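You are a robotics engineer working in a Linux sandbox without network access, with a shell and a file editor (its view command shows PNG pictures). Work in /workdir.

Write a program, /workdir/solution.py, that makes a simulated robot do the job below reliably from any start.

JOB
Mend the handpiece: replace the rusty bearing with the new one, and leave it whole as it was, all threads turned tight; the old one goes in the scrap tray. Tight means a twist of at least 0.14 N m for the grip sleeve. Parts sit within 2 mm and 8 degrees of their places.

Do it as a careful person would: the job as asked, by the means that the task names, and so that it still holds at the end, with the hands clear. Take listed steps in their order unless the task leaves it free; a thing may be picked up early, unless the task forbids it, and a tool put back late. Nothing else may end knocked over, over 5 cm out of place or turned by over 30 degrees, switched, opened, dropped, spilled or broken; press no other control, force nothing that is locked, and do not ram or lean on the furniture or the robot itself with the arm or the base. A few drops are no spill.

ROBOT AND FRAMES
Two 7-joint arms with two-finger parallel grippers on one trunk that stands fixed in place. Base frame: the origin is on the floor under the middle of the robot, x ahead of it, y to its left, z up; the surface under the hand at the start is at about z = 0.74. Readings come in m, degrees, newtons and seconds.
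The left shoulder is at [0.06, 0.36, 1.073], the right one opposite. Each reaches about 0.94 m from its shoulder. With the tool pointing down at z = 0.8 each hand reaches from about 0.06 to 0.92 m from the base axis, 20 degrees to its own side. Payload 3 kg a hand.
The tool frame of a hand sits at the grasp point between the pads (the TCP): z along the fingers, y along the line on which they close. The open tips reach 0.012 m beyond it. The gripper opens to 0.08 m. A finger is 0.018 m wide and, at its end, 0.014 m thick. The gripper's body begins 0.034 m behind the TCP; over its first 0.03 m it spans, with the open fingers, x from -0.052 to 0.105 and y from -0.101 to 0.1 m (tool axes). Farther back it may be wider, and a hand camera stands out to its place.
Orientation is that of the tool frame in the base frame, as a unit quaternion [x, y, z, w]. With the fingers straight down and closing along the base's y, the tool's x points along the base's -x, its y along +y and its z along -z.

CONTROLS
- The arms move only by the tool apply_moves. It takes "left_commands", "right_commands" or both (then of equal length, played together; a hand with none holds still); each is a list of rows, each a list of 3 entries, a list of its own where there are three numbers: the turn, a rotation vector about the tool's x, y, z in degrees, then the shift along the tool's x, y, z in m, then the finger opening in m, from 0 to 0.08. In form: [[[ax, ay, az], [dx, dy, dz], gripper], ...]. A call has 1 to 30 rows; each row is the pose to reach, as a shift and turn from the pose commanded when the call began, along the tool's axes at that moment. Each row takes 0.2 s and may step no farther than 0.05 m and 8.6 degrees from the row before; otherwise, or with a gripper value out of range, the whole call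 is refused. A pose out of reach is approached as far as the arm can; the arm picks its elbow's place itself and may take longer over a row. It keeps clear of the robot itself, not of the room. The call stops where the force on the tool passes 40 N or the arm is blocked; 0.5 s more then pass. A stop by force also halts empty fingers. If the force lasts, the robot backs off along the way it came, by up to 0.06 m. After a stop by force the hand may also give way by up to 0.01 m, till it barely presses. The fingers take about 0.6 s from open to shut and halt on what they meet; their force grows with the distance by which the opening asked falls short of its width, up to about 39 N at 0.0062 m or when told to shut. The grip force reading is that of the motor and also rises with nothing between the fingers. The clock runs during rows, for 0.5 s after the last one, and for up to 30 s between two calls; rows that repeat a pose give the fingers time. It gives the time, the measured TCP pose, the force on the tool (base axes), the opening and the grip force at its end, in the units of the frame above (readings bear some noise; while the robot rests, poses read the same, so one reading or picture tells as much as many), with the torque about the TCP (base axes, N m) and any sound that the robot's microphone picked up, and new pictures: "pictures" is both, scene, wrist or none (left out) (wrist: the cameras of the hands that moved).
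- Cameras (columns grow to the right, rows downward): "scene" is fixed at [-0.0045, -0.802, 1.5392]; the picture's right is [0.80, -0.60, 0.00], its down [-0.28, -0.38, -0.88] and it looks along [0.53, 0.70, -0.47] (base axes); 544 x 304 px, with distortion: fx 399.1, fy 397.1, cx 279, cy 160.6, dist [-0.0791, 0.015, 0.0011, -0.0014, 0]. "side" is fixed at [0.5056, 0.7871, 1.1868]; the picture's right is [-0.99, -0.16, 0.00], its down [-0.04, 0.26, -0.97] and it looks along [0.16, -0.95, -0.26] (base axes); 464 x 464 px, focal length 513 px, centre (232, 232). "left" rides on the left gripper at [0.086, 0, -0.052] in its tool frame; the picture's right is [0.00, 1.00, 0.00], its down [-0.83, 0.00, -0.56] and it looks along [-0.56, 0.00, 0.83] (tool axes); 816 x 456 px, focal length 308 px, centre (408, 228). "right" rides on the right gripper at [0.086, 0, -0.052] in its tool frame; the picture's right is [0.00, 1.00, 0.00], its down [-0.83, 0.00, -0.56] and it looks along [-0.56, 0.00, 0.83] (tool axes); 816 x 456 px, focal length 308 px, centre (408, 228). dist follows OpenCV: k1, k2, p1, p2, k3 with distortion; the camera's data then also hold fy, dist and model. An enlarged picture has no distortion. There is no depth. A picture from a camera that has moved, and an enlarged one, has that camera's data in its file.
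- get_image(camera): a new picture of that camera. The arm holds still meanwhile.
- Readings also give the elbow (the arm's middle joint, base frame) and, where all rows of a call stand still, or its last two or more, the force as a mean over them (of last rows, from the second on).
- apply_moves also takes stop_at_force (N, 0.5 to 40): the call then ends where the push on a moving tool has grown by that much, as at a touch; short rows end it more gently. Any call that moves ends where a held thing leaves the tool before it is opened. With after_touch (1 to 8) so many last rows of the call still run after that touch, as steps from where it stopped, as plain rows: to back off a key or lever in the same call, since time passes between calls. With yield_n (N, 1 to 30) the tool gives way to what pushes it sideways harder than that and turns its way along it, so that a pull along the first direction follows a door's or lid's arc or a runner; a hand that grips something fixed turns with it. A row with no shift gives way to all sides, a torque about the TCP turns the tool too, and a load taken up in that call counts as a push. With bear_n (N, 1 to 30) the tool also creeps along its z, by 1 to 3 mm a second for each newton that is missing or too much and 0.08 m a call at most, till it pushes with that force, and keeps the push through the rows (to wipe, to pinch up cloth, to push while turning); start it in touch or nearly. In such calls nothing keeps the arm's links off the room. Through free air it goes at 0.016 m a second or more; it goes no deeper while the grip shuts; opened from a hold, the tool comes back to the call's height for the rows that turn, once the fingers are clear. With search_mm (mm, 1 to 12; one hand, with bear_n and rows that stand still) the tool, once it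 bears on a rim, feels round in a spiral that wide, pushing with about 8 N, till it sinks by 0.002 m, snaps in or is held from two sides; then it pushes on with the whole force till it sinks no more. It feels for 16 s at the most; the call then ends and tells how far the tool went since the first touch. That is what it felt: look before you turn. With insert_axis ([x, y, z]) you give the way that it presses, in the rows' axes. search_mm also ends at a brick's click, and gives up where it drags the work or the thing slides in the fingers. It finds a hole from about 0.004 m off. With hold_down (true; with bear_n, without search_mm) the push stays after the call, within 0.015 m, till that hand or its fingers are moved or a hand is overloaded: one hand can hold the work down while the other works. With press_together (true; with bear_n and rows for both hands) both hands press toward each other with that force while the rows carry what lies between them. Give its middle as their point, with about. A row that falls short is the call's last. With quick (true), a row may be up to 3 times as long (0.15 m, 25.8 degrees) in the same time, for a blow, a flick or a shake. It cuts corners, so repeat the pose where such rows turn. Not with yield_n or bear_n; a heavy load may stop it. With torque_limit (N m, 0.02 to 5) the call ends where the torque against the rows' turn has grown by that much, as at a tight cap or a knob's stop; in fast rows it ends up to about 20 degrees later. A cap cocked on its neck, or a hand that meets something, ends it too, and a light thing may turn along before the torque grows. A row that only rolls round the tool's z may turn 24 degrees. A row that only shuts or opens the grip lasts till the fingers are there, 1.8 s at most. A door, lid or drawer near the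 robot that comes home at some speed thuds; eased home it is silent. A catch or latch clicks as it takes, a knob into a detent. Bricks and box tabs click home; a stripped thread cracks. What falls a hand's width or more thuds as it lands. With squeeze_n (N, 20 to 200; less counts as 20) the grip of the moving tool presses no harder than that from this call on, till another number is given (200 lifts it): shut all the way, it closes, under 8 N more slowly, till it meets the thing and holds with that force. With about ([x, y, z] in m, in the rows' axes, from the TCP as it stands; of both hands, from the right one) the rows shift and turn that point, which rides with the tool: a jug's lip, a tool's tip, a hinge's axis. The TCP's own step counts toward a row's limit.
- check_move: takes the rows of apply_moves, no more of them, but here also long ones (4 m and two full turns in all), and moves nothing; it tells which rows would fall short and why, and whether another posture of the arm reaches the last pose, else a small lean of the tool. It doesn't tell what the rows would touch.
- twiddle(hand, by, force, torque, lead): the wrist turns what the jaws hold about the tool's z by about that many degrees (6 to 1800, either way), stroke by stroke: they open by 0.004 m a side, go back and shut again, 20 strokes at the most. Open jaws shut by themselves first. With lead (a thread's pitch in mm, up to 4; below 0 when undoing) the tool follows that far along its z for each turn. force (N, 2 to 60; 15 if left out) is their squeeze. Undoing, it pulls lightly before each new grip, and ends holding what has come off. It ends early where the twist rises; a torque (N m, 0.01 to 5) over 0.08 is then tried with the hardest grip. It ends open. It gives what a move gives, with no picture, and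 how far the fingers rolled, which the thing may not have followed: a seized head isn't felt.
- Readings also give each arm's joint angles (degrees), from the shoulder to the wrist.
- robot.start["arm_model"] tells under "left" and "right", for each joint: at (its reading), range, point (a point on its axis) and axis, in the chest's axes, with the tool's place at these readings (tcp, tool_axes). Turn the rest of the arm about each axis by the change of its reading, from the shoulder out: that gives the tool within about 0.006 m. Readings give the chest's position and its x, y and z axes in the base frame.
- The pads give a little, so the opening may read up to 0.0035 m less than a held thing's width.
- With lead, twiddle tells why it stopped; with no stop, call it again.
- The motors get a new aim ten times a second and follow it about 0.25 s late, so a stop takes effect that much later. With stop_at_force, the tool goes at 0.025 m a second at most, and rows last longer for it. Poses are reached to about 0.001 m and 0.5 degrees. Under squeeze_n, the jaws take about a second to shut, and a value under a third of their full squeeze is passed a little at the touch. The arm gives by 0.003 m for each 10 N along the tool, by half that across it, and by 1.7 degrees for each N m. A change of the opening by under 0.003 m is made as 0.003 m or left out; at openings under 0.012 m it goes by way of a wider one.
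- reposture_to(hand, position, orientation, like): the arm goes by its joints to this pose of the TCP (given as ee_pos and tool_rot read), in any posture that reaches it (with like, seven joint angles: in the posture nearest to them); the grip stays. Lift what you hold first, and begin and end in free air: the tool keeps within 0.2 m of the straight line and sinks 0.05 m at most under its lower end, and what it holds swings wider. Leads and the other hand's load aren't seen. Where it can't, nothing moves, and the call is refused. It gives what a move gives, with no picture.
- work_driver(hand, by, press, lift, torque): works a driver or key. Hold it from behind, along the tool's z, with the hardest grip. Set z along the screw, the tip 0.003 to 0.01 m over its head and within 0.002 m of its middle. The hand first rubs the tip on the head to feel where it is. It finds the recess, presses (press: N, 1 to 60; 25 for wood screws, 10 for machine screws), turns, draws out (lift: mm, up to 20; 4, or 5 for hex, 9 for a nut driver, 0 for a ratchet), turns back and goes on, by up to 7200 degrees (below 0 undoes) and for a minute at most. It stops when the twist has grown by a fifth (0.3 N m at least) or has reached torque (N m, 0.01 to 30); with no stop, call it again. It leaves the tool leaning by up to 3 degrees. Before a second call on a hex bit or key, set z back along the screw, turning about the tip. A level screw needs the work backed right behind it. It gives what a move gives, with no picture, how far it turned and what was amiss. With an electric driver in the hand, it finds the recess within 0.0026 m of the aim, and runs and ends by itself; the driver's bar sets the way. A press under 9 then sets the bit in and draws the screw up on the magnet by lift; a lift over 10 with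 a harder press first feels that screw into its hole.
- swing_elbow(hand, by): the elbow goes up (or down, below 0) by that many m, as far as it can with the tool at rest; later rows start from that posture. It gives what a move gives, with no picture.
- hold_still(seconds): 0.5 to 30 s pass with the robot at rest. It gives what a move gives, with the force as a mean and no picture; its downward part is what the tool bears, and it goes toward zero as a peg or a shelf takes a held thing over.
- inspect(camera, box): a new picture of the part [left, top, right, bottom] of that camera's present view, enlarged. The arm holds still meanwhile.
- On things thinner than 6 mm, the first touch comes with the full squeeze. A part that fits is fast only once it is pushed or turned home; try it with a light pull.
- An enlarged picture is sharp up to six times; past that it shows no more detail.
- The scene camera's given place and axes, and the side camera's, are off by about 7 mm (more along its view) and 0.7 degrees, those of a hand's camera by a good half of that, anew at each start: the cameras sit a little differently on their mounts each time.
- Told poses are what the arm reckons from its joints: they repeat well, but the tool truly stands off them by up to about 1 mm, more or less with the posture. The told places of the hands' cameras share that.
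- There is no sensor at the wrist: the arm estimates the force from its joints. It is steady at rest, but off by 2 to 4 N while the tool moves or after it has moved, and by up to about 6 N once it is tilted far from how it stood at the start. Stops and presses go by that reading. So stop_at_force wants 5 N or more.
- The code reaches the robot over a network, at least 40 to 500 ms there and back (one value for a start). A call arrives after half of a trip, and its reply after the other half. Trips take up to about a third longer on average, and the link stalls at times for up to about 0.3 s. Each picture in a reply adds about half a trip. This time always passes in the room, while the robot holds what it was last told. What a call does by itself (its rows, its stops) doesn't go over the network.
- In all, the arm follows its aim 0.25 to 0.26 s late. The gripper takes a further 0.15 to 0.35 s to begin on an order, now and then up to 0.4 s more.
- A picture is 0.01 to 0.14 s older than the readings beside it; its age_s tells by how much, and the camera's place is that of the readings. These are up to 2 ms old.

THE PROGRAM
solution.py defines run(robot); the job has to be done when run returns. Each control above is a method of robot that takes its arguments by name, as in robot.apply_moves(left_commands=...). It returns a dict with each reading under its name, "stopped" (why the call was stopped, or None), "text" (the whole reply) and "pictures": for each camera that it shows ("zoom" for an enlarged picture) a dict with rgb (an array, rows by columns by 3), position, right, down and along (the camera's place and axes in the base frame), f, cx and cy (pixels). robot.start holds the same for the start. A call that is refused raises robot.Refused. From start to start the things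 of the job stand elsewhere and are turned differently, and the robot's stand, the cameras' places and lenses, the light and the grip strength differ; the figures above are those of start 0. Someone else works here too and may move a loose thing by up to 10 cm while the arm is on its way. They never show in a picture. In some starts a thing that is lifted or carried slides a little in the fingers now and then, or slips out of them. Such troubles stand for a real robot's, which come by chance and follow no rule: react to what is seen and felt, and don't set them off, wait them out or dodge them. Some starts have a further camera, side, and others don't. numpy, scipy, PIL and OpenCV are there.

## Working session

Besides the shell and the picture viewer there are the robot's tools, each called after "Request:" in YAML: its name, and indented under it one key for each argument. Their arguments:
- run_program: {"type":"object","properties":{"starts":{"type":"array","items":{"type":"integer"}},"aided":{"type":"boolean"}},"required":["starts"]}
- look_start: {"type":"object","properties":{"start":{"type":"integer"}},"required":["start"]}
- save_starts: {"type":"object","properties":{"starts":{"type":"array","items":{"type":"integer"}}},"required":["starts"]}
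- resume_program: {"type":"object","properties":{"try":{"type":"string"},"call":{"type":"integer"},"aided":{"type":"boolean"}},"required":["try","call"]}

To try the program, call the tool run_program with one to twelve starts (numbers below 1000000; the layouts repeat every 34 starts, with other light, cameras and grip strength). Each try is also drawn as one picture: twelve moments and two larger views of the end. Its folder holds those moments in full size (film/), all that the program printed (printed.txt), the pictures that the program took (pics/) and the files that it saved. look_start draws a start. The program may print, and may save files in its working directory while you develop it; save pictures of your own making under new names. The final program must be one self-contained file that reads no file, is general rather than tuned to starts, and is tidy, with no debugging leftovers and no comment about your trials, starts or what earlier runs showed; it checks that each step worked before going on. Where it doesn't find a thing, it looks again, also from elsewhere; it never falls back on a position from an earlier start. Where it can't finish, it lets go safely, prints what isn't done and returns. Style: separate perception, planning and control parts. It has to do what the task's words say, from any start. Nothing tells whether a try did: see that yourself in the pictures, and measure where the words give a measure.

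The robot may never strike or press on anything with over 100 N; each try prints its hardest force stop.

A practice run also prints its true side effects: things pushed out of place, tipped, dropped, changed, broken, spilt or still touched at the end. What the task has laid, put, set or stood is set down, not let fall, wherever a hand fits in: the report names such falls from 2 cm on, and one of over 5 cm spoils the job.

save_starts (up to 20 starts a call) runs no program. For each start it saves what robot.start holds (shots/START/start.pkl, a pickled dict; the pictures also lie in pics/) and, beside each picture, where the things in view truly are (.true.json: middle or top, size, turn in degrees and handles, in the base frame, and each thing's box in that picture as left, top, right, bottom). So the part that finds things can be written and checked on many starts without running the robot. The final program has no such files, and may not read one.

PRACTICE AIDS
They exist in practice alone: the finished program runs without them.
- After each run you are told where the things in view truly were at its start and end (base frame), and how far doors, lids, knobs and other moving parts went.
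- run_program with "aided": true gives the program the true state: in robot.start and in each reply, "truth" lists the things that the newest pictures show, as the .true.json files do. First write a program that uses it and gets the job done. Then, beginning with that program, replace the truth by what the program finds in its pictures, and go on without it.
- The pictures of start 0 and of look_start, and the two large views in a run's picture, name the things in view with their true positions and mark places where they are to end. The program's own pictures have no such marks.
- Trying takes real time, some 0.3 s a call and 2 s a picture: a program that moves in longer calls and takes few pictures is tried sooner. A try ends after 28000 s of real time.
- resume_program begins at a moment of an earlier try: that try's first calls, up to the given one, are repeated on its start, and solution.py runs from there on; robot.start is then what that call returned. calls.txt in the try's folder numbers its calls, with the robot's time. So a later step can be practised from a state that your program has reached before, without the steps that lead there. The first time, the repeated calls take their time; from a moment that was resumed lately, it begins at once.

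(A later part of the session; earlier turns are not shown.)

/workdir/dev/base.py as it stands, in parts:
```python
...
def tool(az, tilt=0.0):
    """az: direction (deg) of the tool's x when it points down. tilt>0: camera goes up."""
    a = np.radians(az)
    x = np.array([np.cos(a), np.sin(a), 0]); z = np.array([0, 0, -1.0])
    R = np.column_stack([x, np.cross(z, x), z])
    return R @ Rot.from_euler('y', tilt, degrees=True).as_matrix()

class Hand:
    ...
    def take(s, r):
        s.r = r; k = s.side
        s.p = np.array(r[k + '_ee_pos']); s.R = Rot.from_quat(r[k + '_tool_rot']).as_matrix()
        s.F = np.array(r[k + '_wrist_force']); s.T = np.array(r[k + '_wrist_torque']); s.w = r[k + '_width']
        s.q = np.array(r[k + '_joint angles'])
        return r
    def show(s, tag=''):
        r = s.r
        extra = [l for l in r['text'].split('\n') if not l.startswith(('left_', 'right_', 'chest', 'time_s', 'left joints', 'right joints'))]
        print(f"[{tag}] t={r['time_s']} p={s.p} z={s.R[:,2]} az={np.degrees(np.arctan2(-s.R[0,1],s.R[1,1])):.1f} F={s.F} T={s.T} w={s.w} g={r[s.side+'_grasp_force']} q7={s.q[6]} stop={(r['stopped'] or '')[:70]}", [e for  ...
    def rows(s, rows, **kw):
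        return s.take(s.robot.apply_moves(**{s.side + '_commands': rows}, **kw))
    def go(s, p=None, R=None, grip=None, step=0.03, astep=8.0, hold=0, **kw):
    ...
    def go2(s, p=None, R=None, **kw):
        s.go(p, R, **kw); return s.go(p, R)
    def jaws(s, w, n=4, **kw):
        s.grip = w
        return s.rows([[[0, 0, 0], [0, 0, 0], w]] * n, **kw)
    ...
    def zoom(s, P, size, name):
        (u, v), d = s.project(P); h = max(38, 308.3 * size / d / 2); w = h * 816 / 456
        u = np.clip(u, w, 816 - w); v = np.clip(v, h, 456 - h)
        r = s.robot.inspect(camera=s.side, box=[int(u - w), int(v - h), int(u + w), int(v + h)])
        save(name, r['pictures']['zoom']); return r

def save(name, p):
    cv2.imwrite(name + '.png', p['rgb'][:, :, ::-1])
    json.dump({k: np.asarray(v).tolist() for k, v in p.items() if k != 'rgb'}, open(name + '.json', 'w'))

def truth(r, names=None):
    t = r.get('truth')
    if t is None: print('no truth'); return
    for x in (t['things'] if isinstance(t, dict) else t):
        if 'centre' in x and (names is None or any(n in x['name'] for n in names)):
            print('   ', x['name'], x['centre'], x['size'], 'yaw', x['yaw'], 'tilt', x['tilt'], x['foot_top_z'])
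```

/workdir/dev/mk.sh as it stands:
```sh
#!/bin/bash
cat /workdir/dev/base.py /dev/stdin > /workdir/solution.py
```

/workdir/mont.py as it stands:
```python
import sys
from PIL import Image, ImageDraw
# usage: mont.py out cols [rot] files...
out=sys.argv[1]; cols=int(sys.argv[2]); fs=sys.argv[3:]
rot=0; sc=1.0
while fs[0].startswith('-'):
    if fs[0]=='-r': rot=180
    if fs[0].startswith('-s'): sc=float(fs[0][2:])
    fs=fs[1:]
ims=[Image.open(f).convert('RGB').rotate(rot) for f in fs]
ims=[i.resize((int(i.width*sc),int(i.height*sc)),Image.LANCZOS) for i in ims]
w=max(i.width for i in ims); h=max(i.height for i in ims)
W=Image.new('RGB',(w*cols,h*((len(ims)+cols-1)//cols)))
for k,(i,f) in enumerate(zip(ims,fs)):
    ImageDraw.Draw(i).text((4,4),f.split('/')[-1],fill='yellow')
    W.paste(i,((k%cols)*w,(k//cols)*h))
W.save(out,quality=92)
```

View /workdir/v/a.jpg

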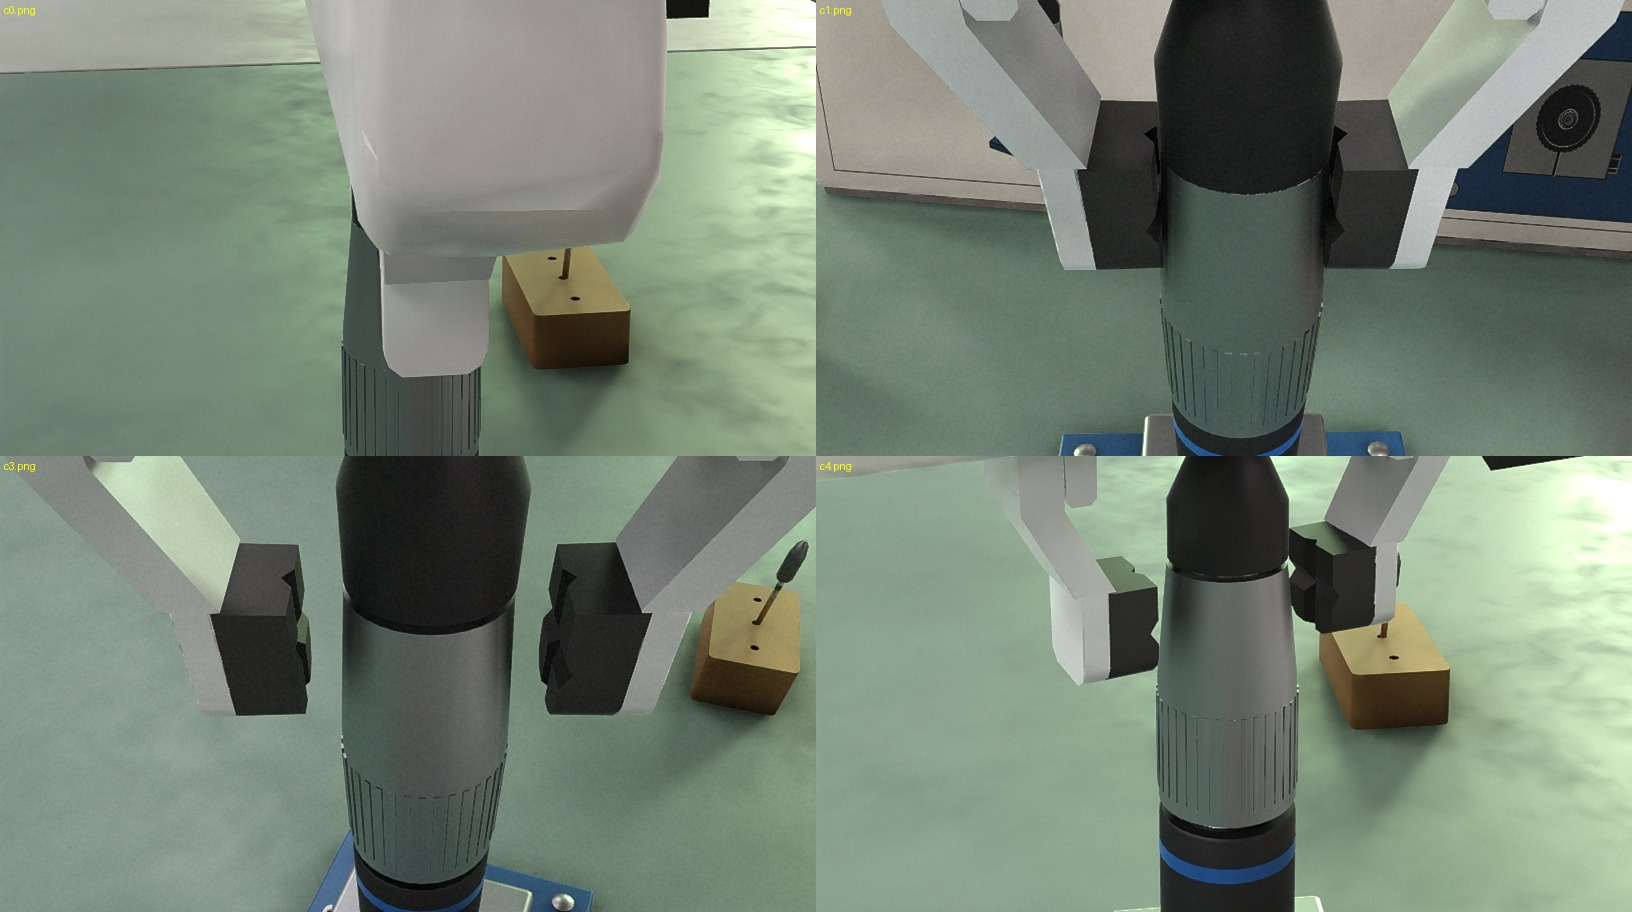

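```bash
cd /workdir; 
dev/mk.sh <<'E'
def run(robot):
    L, Rr = Hand(robot, 'left'), Hand(robot, 'right')
    L.grip = 0.04
    H = np.array([0.69, 0.07, 0.0]); B = np.array([0.77, 0.27, 0.0])
    L.jaws(0.0, 6, squeeze_n=40); L.show('shut')
    for i in range(5):
        L.go(L.p + [0, 0, 0.001*(i+1)], hold=2); L.show('pull')
        if 'pop' in L.r['text']: break
    L.go(L.p + [0, 0, 0.03], step=0.005); L.show('up')
    r = Rr.zoom(H + [0, 0, 0.885], 0.07, 'd0'); truth(r, ['cone', 'sleeve'])
    L.zoom(H + [0, 0, 0.885], 0.06, 'd1')
    P1 = np.array([0.60, 0.20, 0])
    L.go(L.p + [0, 0, 0.03]); L.go(P1 + [0, 0, 0.93]); L.go2(P1 + [0, 0, 0.765], tool(180))
    L.go(L.p - [0, 0, 0.02], step=0.002, stop_at_force=6); L.show('down')
    L.jaws(0.04); L.go(L.p + [0, 0, 0.06]); r = L.zoom(P1 + [0, 0, 0.75], 0.05, 'd2'); truth(r, ['cone'])
    L.go(L.p + [0, 0, 0.12]); L.go2(H + [0, 0, 0.92], tool(180))
    L.zoom(H + [0, 0, 0.875], 0.04, 'd3')
    L.go2(H + [0, 0, 0.862], tool(180))
    L.go(L.p - [0, 0, 0.025], step=0.002, stop_at_force=6); L.show('palm')
    Rr.zoom(H + [0, 0, 0.85], 0.08, 'd4')
    L.go2(L.p + [0, 0, 0.002], tool(180)); L.show('at')
    L.jaws(0.0, 6, squeeze_n=40); L.show('shut')
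    for k in range(3):
        L.take(robot.twiddle(hand='left', by=-1800, force=25, lead=-1.0)); L.show('tw')
        r = Rr.zoom(H + [0, 0, 0.84], 0.09, f'd5{k}'); truth(r, ['sleeve'])
        if L.w < 0.03: break
E
```

```text
(no output)
```

Request:
resume_program:
  try: "005_start0"
  call: 41
  aided: true

```text
start 0: the program ran to its end; ended at 214 s after 31 calls; force stops 0; side effects: hp grip is still touched; picture: runs/008_start0/film.png
truly, at the start (base frame, m): bearing middle [0.598, -0.032, 0.743], turned -76.0 degrees; grip sleeve middle [0.69, 0.07, 0.842], turned -90.0 degrees; nose cone middle [0.69, 0.07, 0.877], turned -90.0 degrees; grinding bur middle [0.69, 0.07, 0.892], turned -90.0 degrees; scrap tray top [0.715, -0.128, 0.744], turned 78.0 degrees; scrap tray middle [0.715, -0.128, 0.751], turned 78.0 degrees
truly, at the end (base frame, m): bearing middle [0.598, -0.032, 0.743], turned -76.0 degrees; grip sleeve middle [0.69, 0.07, 0.851], turned -147.0 degrees; nose cone middle [0.6, 0.2, 0.753], turned -67.0 degrees; grinding bur middle [0.771, 0.269, 0.769], turned -92.0 degrees; scrap tray top [0.715, -0.128, 0.744], turned 78.0 degrees; scrap tray middle [0.715, -0.128, 0.751], turned 78.0 degrees; bur block middle [0.77, 0.27, 0.75], turned -90.0 degrees; leaflet middle [0.937, 0.03, 0.873], turned -98.0 degrees
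4 -0.002 -1.   ] az=-0.3 F=[ 0.8 -0.2 -2.4] T=[ 0.01  0.11 -0.11] w=0.0222 g=38.7 q7=27.8 stop= ['heard: pop']
[pull] t=58.6 p=[0.6901 0.0697 0.8752] z=[ 0.004 -0.002 -1.   ] az=-0.3 F=[ 1.  -0.6 -4.4] T=[ 0.01  0.09 -0.09] w=0.0222 g=39.3 q7=27.8 stop= ['heard: snap']
[pull] t=59.9 p=[0.6901 0.0697 0.8753] z=[ 0.002 -0.002 -1.   ] az=-0.3 F=[  1.1  -0.7 -10.7] T=[ 0.    0.09 -0.1 ] w=0.0222 g=39.1 q7=27.8 stop= []
[pull] t=61.2 p=[0.6901 0.0697 0.8753] z=[ 0.002 -0.002 -1.   ] az=-0.3 F=[  1.6  -1.2 -18.2] T=[ 0.    0.1  -0.09] w=0.0222 g=38.9 q7=27.8 stop= []
[pull] t=63.3 p=[0.6901 0.0695 0.885 ] z=[ 0.004 -0.002 -1.   ] az=-0.3 F=[ 3.3 -0.3  0.6] T=[ 0.    0.43 -0.12] w=0.0222 g=39.6 q7=27.7 stop= ['heard: pop']
[up] t=65.4 p=[0.6901 0.0702 0.9152] z=[ 0.004 -0.002 -1.   ] az=-0.3 F=[ 1.3 -1.5 -0.1] T=[ 0.09  0.2  -0.17] w=0.0222 g=39.3 q7=27.4 stop= []
    grip sleeve [0.69, 0.07, 0.842] [0.027, 0.027, 0.054] yaw -90.0 tilt 0 [0.815, 0.869]
    nose cone [0.69, 0.07, 0.917] [0.023, 0.023, 0.027] yaw -90.0 tilt 0 [0.903, 0.93]
[down] t=74.5 p=[0.6002 0.1998 0.7522] z=[ 0.002 -0.    -1.   ] az=-0.1 F=[ 1.2 -0.1  0.7] T=[ 0.07  0.15 -0.06] w=0.0218 g=39.1 q7=20.3 stop=stopped in row 10 (left hand): the force on the tool changed by as muc []
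    nose cone [0.6, 0.2, 0.753] [0.023, 0.023, 0.027] yaw -67.0 tilt 0 [0.74, 0.767]
[palm] t=87.8 p=[0.6907 0.0695 0.8474] z=[ 0.002 -0.    -1.   ] az=-0.1 F=[0.9 0.3 0. ] T=[-0.02  0.13  0.  ] w=0.0398 g=0.0 q7=28.0 stop=stopped in row 11 (left hand): the force on the tool changed by as muc []
[at] t=89.9 p=[0.6907 0.0693 0.8494] z=[ 0.  0. -1.] az=-0.1 F=[ 0.7  0.4 -1.8] T=[-0.13  0.15 -0.19] w=0.0398 g=0.0 q7=28.0 stop= []
[shut] t=92.2 p=[0.6909 0.0697 0.8493] z=[-0.01   -0.002  -0.9999] az=0.2 F=[ 0.5  2.8 -2. ] T=[ 0.05  0.15 -0.17] w=0.0256 g=38.8 q7=28.0 stop= []
[tw] t=154.1 p=[0.6899 0.0696 0.8508] z=[-0.0005 -0.01   -0.9999] az=100.7 F=[-1.7 -0.9 -3.2] T=[ 0.07 -0.25 -0.27] w=0.0403 g=0.0 q7=117.5 stop= ['fingers rolled: -700.0', 'strokes: 6']
    grip sleeve [0.69, 0.07, 0.844] [0.027, 0.027, 0.054] yaw -147.0 tilt 0 [0.817, 0.871]
[tw] t=214.0 p=[0.6896 0.0702 0.8578] z=[ 0.0082 -0.012  -0.9999] az=100.7 F=[-0.9 -1.3 -0.2] T=[ 0.13 -0.06 -0.19] w=0.0243 g=22.5 q7=115.9 stop=it has come off its thread and is still held ['fingers rolled: -720.0', 'strokes: 5', 'stopped: it has come off its thread and is still held']
    grip sleeve [0.69, 0.07, 0.851] [0.027, 0.027, 0.054] yaw -147.0 tilt 0 [0.824, 0.878]
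```

```bash
cd /workdir; R=runs/008_start0; tail -3 $R/calls.txt; python3 mont.py v/a.jpg 2 -r $R/d{0,1,3,4}.png
dev/mk.sh <<'E'
def run(robot):
    L, Rr = Hand(robot, 'left'), Hand(robot, 'right')
    L.grip = 0.0
    H = np.array([0.69, 0.07, 0.0]); B = np.array([0.77, 0.27, 0.0])
    for i in range(4):
        L.go(H + [0, 0, L.p[2] + 0.02], step=0.004); L.show('up')
    r = Rr.zoom(H + [0, 0, 0.86], 0.1, 'e0'); truth(r)
    L.go(R=tool(180))
    P1 = np.array([0.60, 0.27, 0])
    L.go(P1 + [0, 0, 0.94]); L.go2(P1 + [0, 0, 0.79], tool(180))
    L.go(L.p - [0, 0, 0.025], step=0.002, stop_at_force=6); L.show('down')
    L.jaws(0.045); L.go(L.p + [0, 0, 0.06]); r = L.zoom(P1 + [0, 0, 0.77], 0.07, 'e1'); truth(r, ['sleeve'])
    L.go(L.p + [0, 0, 0.12]);
    Rr.zoom(H + [0, 0, 0.865], 0.04, 'e2')
    r = Rr.zoom(H + [0, 0, 0.835], 0.045, 'e3'); print(r['truth'])
    L.go2(H + [0, 0, 0.92], tool(180))
    L.zoom(H + [0, 0, 0.855], 0.05, 'e4')
    L.zoom(H + [0, 0, 0.88], 0.02, 'e5')
E
```

```text
70 154.3 s inspect
71 214.0 s twiddle
72 214.2 s inspect
```

Request:
resume_program:
  try: "008_start0"
  call: 71
  aided: true

```text
start 0: the program ran to its end; ended at 229 s after 20 calls; force stops 0; side effects: none; picture: runs/009_start0/film.png
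truly, at the start (base frame, m): bearing middle [0.598, -0.032, 0.743], turned -76.0 degrees; grip sleeve middle [0.69, 0.07, 0.842], turned -90.0 degrees; nose cone middle [0.69, 0.07, 0.877], turned -90.0 degrees; grinding bur middle [0.69, 0.07, 0.892], turned -90.0 degrees; scrap tray top [0.715, -0.128, 0.744], turned 78.0 degrees; scrap tray middle [0.715, -0.128, 0.751], turned 78.0 degrees
truly, at the end (base frame, m): bearing middle [0.598, -0.032, 0.743], turned -76.0 degrees; brass spacer middle [0.69, 0.07, 0.839], turned -90.0 degrees; preload spring middle [0.69, 0.07, 0.85], turned -90.0 degrees; red bearing middle [0.69, 0.07, 0.858], turned -90.0 degrees; grip sleeve middle [0.599, 0.27, 0.767], turned -68.0 degrees; nose cone middle [0.6, 0.2, 0.753], turned -90.0 degrees; grinding bur middle [0.771, 0.269, 0.769], turned -92.0 degrees; rusty bearing middle [0.69, 0.07, 0.829], turned -90.0 degrees; scrap tray top [0.715, -0.128, 0.744], turned 78.0 degrees; scrap tray middle [0.715, -0.128, 0.751], turned 78.0 degrees; leaflet middle [0.937, 0.03, 0.873], turned -98.0 degrees; bur block middle [0.77, 0.27, 0.75], turned -90.0 degrees
 yaw 33.0 tilt 1 [0.903, 0.957]
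    nose cone [0.6, 0.2, 0.753] [0.023, 0.023, 0.027] yaw -90.0 tilt 0 [0.74, 0.767]
    grinding bur [0.771, 0.269, 0.769] [0.006, 0.006, 0.048] yaw -92.0 tilt 5 [0.745, 0.794]
    rusty bearing [0.69, 0.07, 0.829] [0.017, 0.017, 0.007] yaw -90.0 tilt 0 [0.826, 0.833]
    scrap tray [0.715, -0.128, 0.751] [0.1, 0.08, 0.022] yaw 78.0 tilt 0 [0.74, 0.762]
    leaflet [0.937, 0.03, 0.873] [0.42, 0.193, 0.265] yaw -98.0 tilt 0 [0.74, 1.005]
    bur block [0.77, 0.27, 0.75] [0.06, 0.034, 0.02] yaw -90.0 tilt 0 [0.74, 0.76]
[down] t=219.3 p=[0.5989 0.2703 0.7745] z=[-0.006 -0.002 -1.   ] az=-0.1 F=[ 2.4 -1.  -0.4] T=[ 0.19  0.21 -0.07] w=0.024 g=38.0 q7=3.8 stop=stopped in row 11 (left hand): the force on the tool changed by as muc []
    grip sleeve [0.599, 0.27, 0.767] [0.027, 0.027, 0.054] yaw -68.0 tilt 0 [0.74, 0.794]
[{'name': 'bearing', 'centre': [0.598, -0.032, 0.743], 'size': [0.017, 0.017, 0.007], 'yaw': -76.0, 'tilt': 0, 'foot_top_z': [0.74, 0.747]}, {'name': 'brass spacer', 'centre': [0.69, 0.07, 0.839], 'size': [0.012, 0.012, 0.012], 'yaw': -90.0, 'tilt': 0, 'foot_top_z': [0.833, 0.845]}, {'name': 'preload spring', 'centre': [0.69, 0.07, 0.85], 'size': [0.012, 0.012, 0.01], 'yaw': -90.0, 'tilt': 0, 'foot_top_z': [0.845, 0.855]}, {'name': 'red bearing', 'centre': [0.69, 0.07, 0.858], 'size': [0.015, 0.015, 0.006], 'yaw': -90.0, 'tilt': 0, 'foot_top_z': [0.855, 0.861]}, {'name': 'grip sleeve', 'centre': [0.599, 0.27, 0.767], 'size': [0.027, 0.027, 0.054], 'yaw': -68.0, 'tilt': 0, 'foot_top_z': [0.74, 0.794]}, {'name': 'nose cone', 'centre': [0.6, 0.2, 0.753], 'size': [0.023, 0.023, 0.027], 'yaw': -90.0, 'tilt': 0, 'foot_top_z': [0.74, 0.767]}, {'name': 'grinding bur', 'centre': [0.771, 0.269, 0.769], 'size': [0.006, 0.006, 0.048], 'yaw': -92.0, 'tilt': 5, 'foot_top_z':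 [0.745, 0.794]}, {'name': 'rusty bearing', 'centre': [0.69, 0.07, 0.829], 'size': [0.017, 0.017, 0.007], 'yaw': -90.0, 'tilt': 0, 'foot_top_z': [0.826, 0.833]}, {'name': 'scrap tray', 'top': [0.715, -0.128, 0.744], 'size': [0.09, 0.07], 'yaw': 78.0}, {'name': 'scrap tray', 'centre': [0.715, -0.128, 0.751], 'size': [0.1, 0.08, 0.022], 'yaw': 78.0, 'tilt': 0, 'foot_top_z': [0.74, 0.762]}, {'name': 'bur block', 'centre': [0.77, 0.27, 0.75], 'size': [0.06, 0.034, 0.02], 'yaw': -90.0, 'tilt': 0, 'foot_top_z': [0.74, 0.76]}, {'name': 'leaflet', 'centre': [0.937, 0.03, 0.873], 'size': [0.42, 0.193, 0.265], 'yaw': -98.0, 'tilt': 0, 'foot_top_z': [0.74, 1.005]}]
```

View /workdir/v/a.jpg

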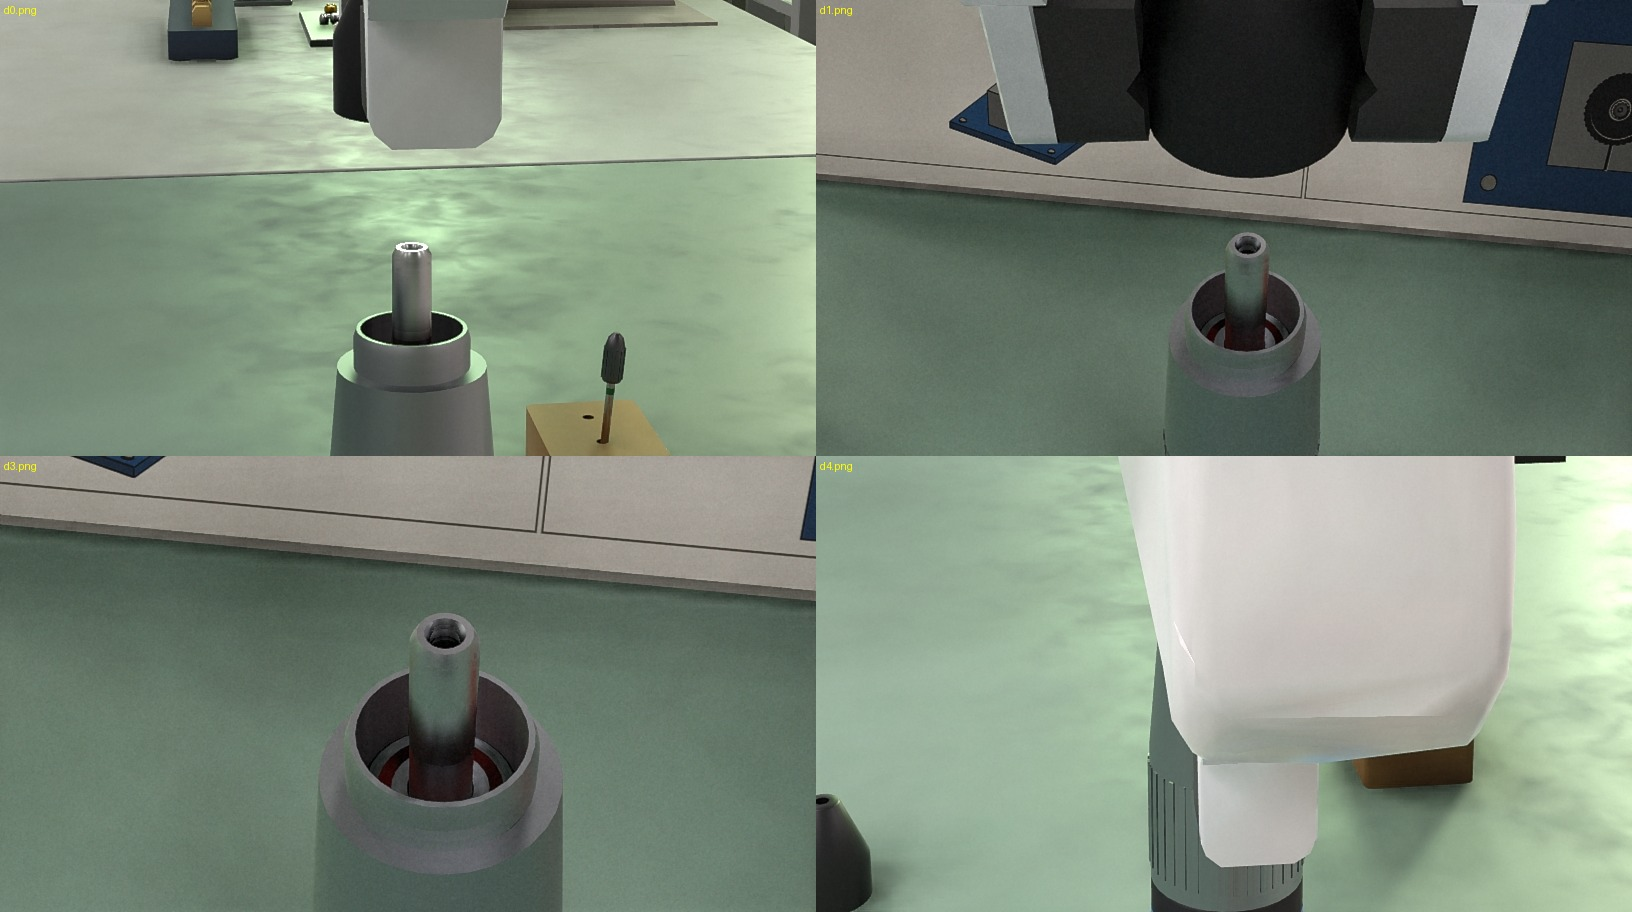

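```bash
cd /workdir; R=runs/009_start0; head -5 $R/printed.txt; tail -3 $R/calls.txt; python3 mont.py v/a.jpg 2 -r $R/e{0,1,2,3,4,5}.png
```

```text
[up] t=201.8 p=[0.6899 0.0708 0.8778] z=[ 0.0062 -0.0051 -1.    ] az=101.3 F=[ 2.5 -0.2 -1.2] T=[ 0.02  0.32 -0.12] w=0.024 g=37.9 q7=116.6 stop= []
[up] t=203.7 p=[0.6899 0.0696 0.8973] z=[ 0.0059 -0.0023 -1.    ] az=101.3 F=[ 2.2 -1.  -2.4] T=[ 0.02  0.22 -0.17] w=0.024 g=38.5 q7=117.1 stop= []
[up] t=205.6 p=[0.6899 0.0701 0.9174] z=[ 0.0059 -0.0023 -1.    ] az=101.3 F=[ 1.6 -0.2 -0.9] T=[ 0.02  0.12 -0.13] w=0.024 g=38.3 q7=117.5 stop= []
[up] t=207.6 p=[0.6905 0.0694 0.9377] z=[ 0.0059 -0.0023 -1.    ] az=101.3 F=[ 0.7  0.5 -0.6] T=[-0.04  0.29 -0.12] w=0.024 g=38.1 q7=117.8 stop= []
    bearing [0.598, -0.032, 0.743] [0.017, 0.017, 0.007] yaw -76.0 tilt 0 [0.74, 0.747]
89 228.2 s apply_moves
90 228.4 s inspect
91 228.7 s inspect
```

View /workdir/v/a.jpg

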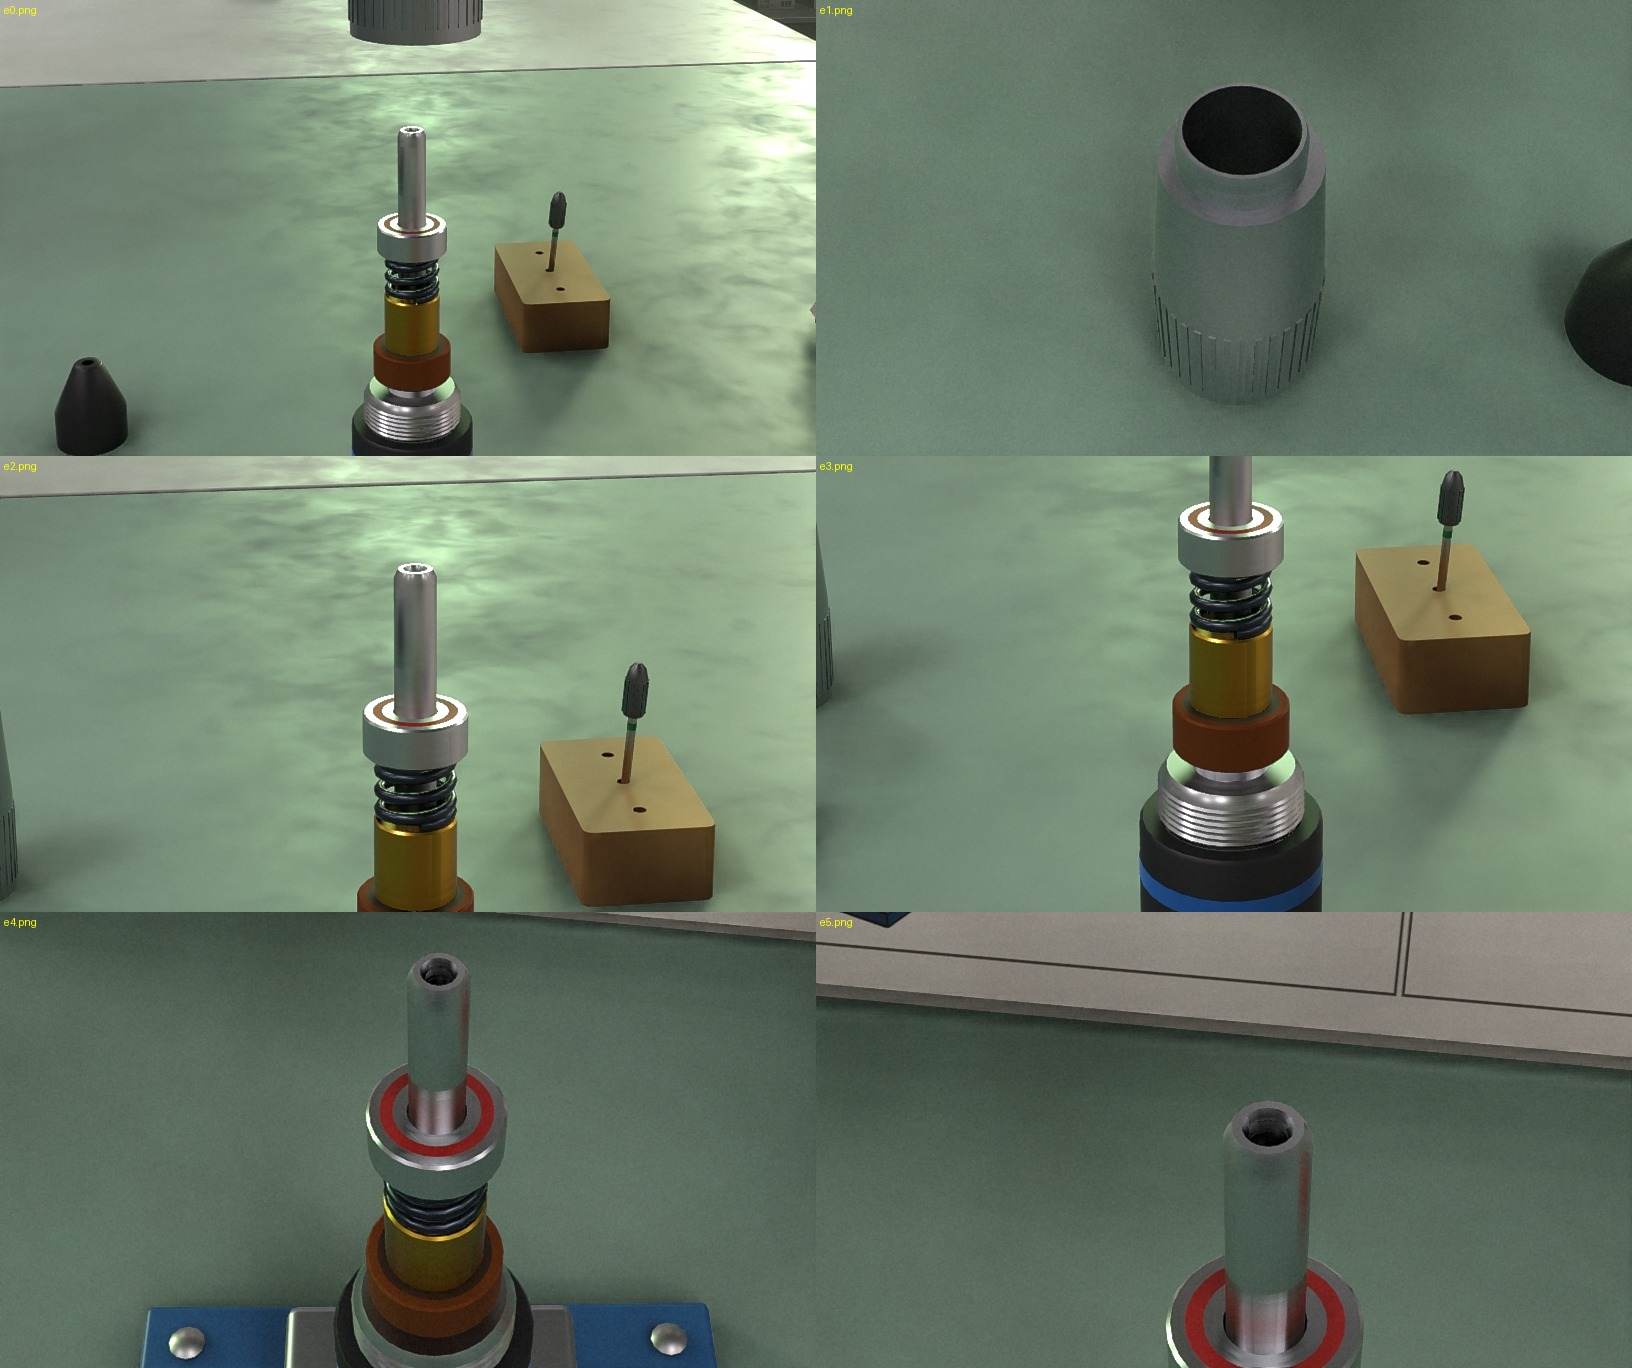

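```bash
cd /workdir
dev/mk.sh <<'E'
def run(robot):
    L, Rr = Hand(robot, 'left'), Hand(robot, 'right')
    H = np.array([0.69, 0.07, 0.0])
    Rr.go(Rr.p + [-0.02, -0.08, -0.02])
    L.go(H + [-0.1, 0.03, 0.97], tool(90), grip=0.015); L.go(R=tool(-20))
    P = np.array([0.55, 0.10, 0])
    for t in (0, 15, 25, 35, 45):
        L.go2(P + [0, 0, 0.762], tool(-20, t), stop_at_force=None) if False else L.go2(P + [0, 0, 0.762], tool(-20, t))
        L.go(L.p - [0, 0, 0.015], step=0.001, stop_at_force=6); L.show(f'touch{t}')
        if t in (35,): Rr.zoom(L.p, 0.06, 'f0')
        L.go(L.p + [0, 0, 0.02])
    L.go(P + [0, 0, 0.95], tool(-20, 35))
    for k in range(2):
        T = H + [-0.02 * k, 0.01 * k, 0.93]
        for i in range(6):
            L.go(T, tool(-20, 35))
            print('err', (L.p - T) * 1000, Rot.from_matrix(tool(-20, 35).T @ L.R).as_rotvec(degrees=True), L.r['time_s'])
    for i in range(8):
        p0 = L.p.copy(); L.rows([[[0, 0, 0], [0, 0.0002, 0], 0.015]]); print('step', L.R.T @ (L.p - p0) * 1000)
    for i in range(8):
        p0 = L.p.copy(); L.rows([[[0, 0, 0], [0, -0.0002, 0], 0.015]]); print('step', L.R.T @ (L.p - p0) * 1000)
E
```

```text
(no output)
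```

Request:
resume_program:
  try: "009_start0"
  call: 89
  aided: true

```text
start 0: the program ran to its end; ended at 295 s after 53 calls; force stops 0; side effects: none; picture: runs/010_start0/film.png
truly, at the start (base frame, m): bearing middle [0.598, -0.032, 0.743], turned -76.0 degrees; grip sleeve middle [0.69, 0.07, 0.842], turned -90.0 degrees; nose cone middle [0.69, 0.07, 0.877], turned -90.0 degrees; grinding bur middle [0.69, 0.07, 0.892], turned -90.0 degrees; scrap tray top [0.715, -0.128, 0.744], turned 78.0 degrees; scrap tray middle [0.715, -0.128, 0.751], turned 78.0 degrees
truly, at the end (base frame, m): bearing middle [0.598, -0.032, 0.743], turned -76.0 degrees; brass spacer middle [0.69, 0.07, 0.839], turned -90.0 degrees; preload spring middle [0.69, 0.07, 0.85], turned -90.0 degrees; red bearing middle [0.69, 0.07, 0.858], turned -90.0 degrees; grip sleeve middle [0.599, 0.27, 0.767], turned -68.0 degrees; nose cone middle [0.6, 0.2, 0.753], turned -90.0 degrees; grinding bur middle [0.771, 0.269, 0.769], turned -92.0 degrees; rusty bearing middle [0.69, 0.07, 0.829], turned -90.0 degrees; scrap tray top [0.715, -0.128, 0.744], turned 78.0 degrees; scrap tray middle [0.715, -0.128, 0.751], turned 78.0 degrees; bur block middle [0.77, 0.27, 0.75], turned -90.0 degrees; leaflet middle [0.937, 0.03, 0.873], turned -98.0 degrees
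[touch0] t=243.2 p=[0.5506 0.1004 0.7522] z=[-0.002   0.0003 -1.    ] az=160.1 F=[ 1.9 -1.6 -0.8] T=[ 0.17  0.16 -0.1 ] w=0.0154 g=0.1 q7=-156.7 stop=stopped in row 14 (left hand): the force on the tool changed by as muc []
[touch15] t=248.8 p=[0.5499 0.0997 0.7542] z=[ 0.2468 -0.0843 -0.9654] az=159.8 F=[ 1.3 -0.9  0.6] T=[ 0.15  0.32 -0.09] w=0.0154 g=0.0 q7=-142.2 stop=stopped in row 10 (left hand): the force on the tool changed by as muc []
[touch25] t=254.8 p=[0.5496 0.0997 0.7545] z=[ 0.3951 -0.1443 -0.9072] az=160.2 F=[-0.1 -1.6  1.5] T=[ 0.32  0.39 -0.05] w=0.0154 g=0.0 q7=-134.4 stop=stopped in row 12 (left hand): the force on the tool changed by as muc []
[touch35] t=260.6 p=[0.5501 0.1    0.7552] z=[ 0.5438 -0.1961 -0.816 ] az=160.1 F=[-1.4  1.3 -0.4] T=[-0.03  0.17 -0.08] w=0.0154 g=0.0 q7=-162.7 stop=stopped in row 11 (left hand): the force on the tool changed by as muc []
[touch45] t=265.9 p=[0.5505 0.0995 0.7697] z=[ 0.5588 -0.2001 -0.8048] az=160.2 F=[-0.6 -1.1 -0.9] T=[0.05 0.25 0.1 ] w=0.0154 g=0.0 q7=-157.4 stop= ['left hand out of reach, approached as far as the arm can: row 8 (row 8: joint 6 at its end (1 is at the shoulder); short by 0.003 m and 0.0 degrees)']
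err [ 0.5 -0.1  0.4] [ 0.1876 -0.0544 -0.1475] 270.5
err [0.4 0.2 0. ] [ 0.0931  0.1061 -0.1566] 271.4
err [-0.6 -0.3 -0.1] [-0.1503  0.1011  0.2399] 272.3
err [-0.1  0.7 -0.5] [ 0.1158 -0.2757 -0.0519] 273.2
err [ 0.2 -0.4  0.8] [ 0.0044  0.2327 -0.1845] 274.1
err [-0.6  0.1 -0.2] [ 0.1158 -0.2757 -0.0519] 275.0
err [-0.1  0.2 -0.6] [-0.245   0.2617  0.2311] 275.9
err [ 0.8 -0.4 -0.1] [ 0.2574 -0.2888 -0.1257] 276.9
err [-0.1 -0.1  0.2] [-0.1374  0.2427  0.265 ] 277.8
err [0.3 0.2 0.5] [ 0.1537 -0.0604 -0.0399] 278.7
err [-0.3 -0.3  0.3] [ 0.0271 -0.149  -0.0799] 279.6
err [ 0.3  0.5 -0.9] [ 0.0271 -0.149  -0.0799] 280.6
step [ 0.0571  0.     -0.0821]
step [-0.4096  0.7684 -0.0412]
step [ 0.0851  0.0941 -0.0626]
step [0. 0. 0.]
step [0. 0. 0.]
step [0. 0. 0.]
step [-0.0973  1.0507 -0.3109]
step [ 0.0851  0.0941 -0.0626]
step [-0.0571 -0.      0.0821]
step [0. 0. 0.]
step [ 0.3817 -0.8625  0.0217]
step [-0.0571 -0.      0.0821]
step [ 0.0292 -0.094  -0.1016]
step [-0.0571 -0.      0.0821]
step [0. 0. 0.]
step [ 0.3233 -0.6745  0.2248]
```

```bash
cd /workdir; head -12 runs/010_start0/printed.txt; tail -1 runs/010_start0/calls.txt
```

```text
[touch0] t=243.2 p=[0.5506 0.1004 0.7522] z=[-0.002   0.0003 -1.    ] az=160.1 F=[ 1.9 -1.6 -0.8] T=[ 0.17  0.16 -0.1 ] w=0.0154 g=0.1 q7=-156.7 stop=stopped in row 14 (left hand): the force on the tool changed by as muc []
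[touch15] t=248.8 p=[0.5499 0.0997 0.7542] z=[ 0.2468 -0.0843 -0.9654] az=159.8 F=[ 1.3 -0.9  0.6] T=[ 0.15  0.32 -0.09] w=0.0154 g=0.0 q7=-142.2 stop=stopped in row 10 (left hand): the force on the tool changed by as muc []
[touch25] t=254.8 p=[0.5496 0.0997 0.7545] z=[ 0.3951 -0.1443 -0.9072] az=160.2 F=[-0.1 -1.6  1.5] T=[ 0.32  0.39 -0.05] w=0.0154 g=0.0 q7=-134.4 stop=stopped in row 12 (left hand): the force on the tool changed by as muc []
[touch35] t=260.6 p=[0.5501 0.1    0.7552] z=[ 0.5438 -0.1961 -0.816 ] az=160.1 F=[-1.4  1.3 -0.4] T=[-0.03  0.17 -0.08] w=0.0154 g=0.0 q7=-162.7 stop=stopped in row 11 (left hand): the force on the tool changed by as muc []
[touch45] t=265.9 p=[0.5505 0.0995 0.7697] z=[ 0.5588 -0.2001 -0.8048] az=160.2 F=[-0.6 -1.1 -0.9] T=[0.05 0.25 0.1 ] w=0.0154 g=0.0 q7=-157.4 stop= ['left hand out of reach, approached as far as the arm can: row 8 (row 8: joint 6 at its end (1 is at the shoulder); short by 0.003 m and 0.0 degrees)']
err [ 0.5 -0.1  0.4] [ 0.1876 -0.0544 -0.1475] 270.5
err [0.4 0.2 0. ] [ 0.0931  0.1061 -0.1566] 271.4
err [-0.6 -0.3 -0.1] [-0.1503  0.1011  0.2399] 272.3
err [-0.1  0.7 -0.5] [ 0.1158 -0.2757 -0.0519] 273.2
err [ 0.2 -0.4  0.8] [ 0.0044  0.2327 -0.1845] 274.1
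err [-0.6  0.1 -0.2] [ 0.1158 -0.2757 -0.0519] 275.0
err [-0.1  0.2 -0.6] [-0.245   0.2617  0.2311] 275.9
142 294.9 s apply_moves
```

```bash
cd /workdir; 
dev/mk.sh <<'E'
def run(robot):
    L, Rr = Hand(robot, 'left'), Hand(robot, 'right')
    L.grip = 0.015
    out = []
    def rec(tag):
        out.append([tag] + list(L.p) + list(L.r['left_elbow']) + list(L.q) + list(L.r['left_tool_rot']) + list(L.F))
    rec(-1)
    for k, d in enumerate(([0, 1, 0], [0, -1, 0], [0, 0, -1], [0, 0, 1])):
        for i in range(20):
            L.rows([[[0, 0, 0], list(L.R.T @ np.array(d) * 0.00015), 0.015]]); rec(k)
    np.save('steps.npy', np.array(out))
E
```

```text
(no output)
```

Request:
resume_program:
  try: "010_start0"
  call: 142

```text
start 0: the program ran to its end; ended at 368 s after 80 calls; force stops 0; side effects: none; picture: runs/011_start0/film.png
truly, at the start (base frame, m): bearing middle [0.598, -0.032, 0.743], turned -76.0 degrees; grip sleeve middle [0.69, 0.07, 0.842], turned -90.0 degrees; nose cone middle [0.69, 0.07, 0.877], turned -90.0 degrees; grinding bur middle [0.69, 0.07, 0.892], turned -90.0 degrees; scrap tray top [0.715, -0.128, 0.744], turned 78.0 degrees; scrap tray middle [0.715, -0.128, 0.751], turned 78.0 degrees
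truly, at the end (base frame, m): bearing middle [0.598, -0.032, 0.743], turned -76.0 degrees; brass spacer middle [0.69, 0.07, 0.839], turned -90.0 degrees; preload spring middle [0.69, 0.07, 0.85], turned -90.0 degrees; red bearing middle [0.69, 0.07, 0.858], turned -90.0 degrees; grip sleeve middle [0.599, 0.27, 0.767], turned -68.0 degrees; nose cone middle [0.6, 0.2, 0.753], turned -90.0 degrees; grinding bur middle [0.771, 0.269, 0.769], turned -92.0 degrees; rusty bearing middle [0.69, 0.07, 0.829], turned -90.0 degrees; scrap tray top [0.715, -0.128, 0.744], turned 78.0 degrees; scrap tray middle [0.715, -0.128, 0.751], turned 78.0 degrees; bur block middle [0.77, 0.27, 0.75], turned -90.0 degrees; leaflet middle [0.937, 0.03, 0.873], turned -98.0 degrees
```

```bash
cd /workdir; python3 -c "
import numpy as np
np.set_printoptions(precision=1,suppress=True,linewidth=200)
a=np.load('runs/011_start0/steps.npy')
last=None
for i,r in enumerate(a):
    p=(r[1:4]-a[0,1:4])*1000
    if last is None or np.abs(p-last).max()>0.15: print(i,int(r[0]),p,(r[4:7]-a[0,4:7])*1000,r[7:14]-a[0,7:14]); last=p
"
```

```text
0 -1 [0. 0. 0.] [0. 0. 0.] [0. 0. 0. 0. 0. 0. 0.]
10 0 [-0.2  0.4 -0.1] [0. 0. 0.] [0.  0.  0.  0.1 0.  0.  0. ]
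11 0 [-0.3  1.6 -0.2] [0.  1.1 0.9] [-0.2 -0.1  0.2  0.2  0.   0.  -0.1]
20 0 [ 0.7  2.7 -0.1] [ 0.2  1.1 -0.1] [-0.5 -0.1  0.3  0.2 -0.1  0.  -0.2]
21 1 [ 0.5  2.5 -0.2] [ 0.2  1.1 -0.1] [-0.5 -0.1  0.3  0.2 -0.1  0.  -0.2]
23 1 [-0.2  1.6 -0.4] [0.2 1.1 0.9] [-0.2 -0.1  0.1  0.2 -0.1  0.   0. ]
33 1 [ 0.1  1.1 -0.3] [ 0.3  0.  -0.2] [-0.1  0.   0.1  0.1 -0.1  0.   0.1]
34 1 [0.  1.  0.1] [ 0.3  0.  -0.2] [-0.1 -0.1  0.1  0.1 -0.1  0.   0. ]
38 1 [-0.6  0.2  0.1] [-0.9  0.2 -0.2] [ 0.1 -0.1 -0.1  0.1 -0.1  0.   0.2]
45 2 [-0.7  0.1 -0.9] [-0.2  0.   0.2] [ 0.1  0.1  0.   0.1 -0.2 -0.1  0.2]
52 2 [-0.5  0.1 -2.1] [ 0.1 -0.8 -0.1] [ 0.   0.2  0.   0.1 -0.2 -0.2  0.2]
59 2 [-0.4  0.2 -3.1] [ 1.2 -0.9 -1.2] [ 0.   0.3  0.   0.1 -0.2 -0.3  0.2]
64 3 [-0.5  0.1 -1.9] [0.1 0.1 0. ] [ 0.   0.2  0.   0.1 -0.2 -0.2  0.3]
65 3 [-0.5  0.1 -2.1] [ 0.  -0.8 -0.1] [ 0.   0.2  0.   0.1 -0.2 -0.2  0.3]
71 3 [-0.7  0.  -0.7] [ 0.1  0.1 -0.2] [ 0.1  0.   0.   0.1 -0.3 -0.1  0.3]
78 3 [-0.6  0.2  0.1] [-0.8  0.  -0.2] [ 0.1 -0.1 -0.1  0.1 -0.3  0.   0.3]
```

```bash
cd /workdir; 
dev/mk.sh <<'E'
def run(robot):
    L, Rr = Hand(robot, 'left'), Hand(robot, 'right')
    L.grip = 0.015
    p0 = L.p.copy()
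    Z = [[0, 0, 0], [0, 0, 0], 0.015]
    for mag in (0.002, 0.01):
      for hold in (1, 5):
        o = []
        for d in ([1, 0, 0], [-1, 0, 0], [0, 1, 0], [0, -1, 0], [0, 0, 1], [0, 0, 1], [0, 0, -1]):
            L.rows([[[0, 0, 0], list(L.R.T @ np.array(d) * mag), 0.015]] * 2 + [Z] * hold)
            o.append(str(np.round((L.p - p0) * 1000, 1)))
        print(mag, hold, *o)
    for k in range(2):
        L.rows([[[0, 0, 0], [0.003, 0.002, 0.001], 0.015]])
        o = [str(np.round((L.p - p0) * 1000, 1))]
        for i in range(3):
            L.take(robot.hold_still(seconds=1.0)); o.append(str(np.round((L.p - p0) * 1000, 1)))
        print(*o)
E
```

```text
(no output)
```

Request:
resume_program:
  try: "010_start0"
  call: 142

```text
start 0: the program ran to its end; ended at 355 s after 36 calls; force stops 0; side effects: none; picture: runs/012_start0/film.png
truly, at the start (base frame, m): bearing middle [0.598, -0.032, 0.743], turned -76.0 degrees; grip sleeve middle [0.69, 0.07, 0.842], turned -90.0 degrees; nose cone middle [0.69, 0.07, 0.877], turned -90.0 degrees; grinding bur middle [0.69, 0.07, 0.892], turned -90.0 degrees; scrap tray top [0.715, -0.128, 0.744], turned 78.0 degrees; scrap tray middle [0.715, -0.128, 0.751], turned 78.0 degrees
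truly, at the end (base frame, m): bearing middle [0.598, -0.032, 0.743], turned -76.0 degrees; brass spacer middle [0.69, 0.07, 0.839], turned -90.0 degrees; preload spring middle [0.69, 0.07, 0.85], turned -90.0 degrees; red bearing middle [0.69, 0.07, 0.858], turned -90.0 degrees; grip sleeve middle [0.599, 0.27, 0.767], turned -68.0 degrees; nose cone middle [0.6, 0.2, 0.753], turned -90.0 degrees; grinding bur middle [0.771, 0.269, 0.769], turned -92.0 degrees; rusty bearing middle [0.69, 0.07, 0.829], turned -90.0 degrees; scrap tray top [0.715, -0.128, 0.744], turned 78.0 degrees; scrap tray middle [0.715, -0.128, 0.751], turned 78.0 degrees; leaflet middle [0.937, 0.03, 0.873], turned -98.0 degrees; bur block middle [0.77, 0.27, 0.75], turned -90.0 degrees
0.002 1 [0.  0.2 0. ] [-0.5 -0.1 -0.1] [-0.4  0.  -0.1] [-0.6 -0.1 -0.1] [-0.4 -0.1  0.1] [-0.4 -0.1  0.1] [-0.4 -0.1  0.1]
0.002 5 [-0.2  0.4  0.3] [-0.2  0.1  0. ] [-0.5  0.2 -0.1] [-0.2  0.2  0.2] [-0.2  0.2  0.3] [-0.2  0.3  0.4] [-0.2  0.3  0.4]
0.01 1 [-0.2  0.4  0. ] [-0.5 -0.1  0.1] [0.1 0.4 0.8] [-0.6  0.5  0.1] [-0.7  0.2  0.3] [-0.8  0.5 -0.1] [-0.3  0.   0.1]
0.01 5 [-0.7  0.2  0.3] [-0.8  0.3  0.3] [-0.4  0.3  0.1] [-0.6 -0.3  0.2] [-0.5  0.   0. ] [-0.8 -0.1  0. ] [-0.7 -0.1  0.2]
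[ 1.5 -2.4  1.1] [ 1.4 -2.4  0.9] [ 1.4 -2.4  0.9] [ 1.4 -2.4  0.9]
[ 3.7 -5.2  1.9] [ 3.7 -5.2  2.1] [ 3.7 -5.2  2.1] [ 3.7 -5.2  2.1]
```

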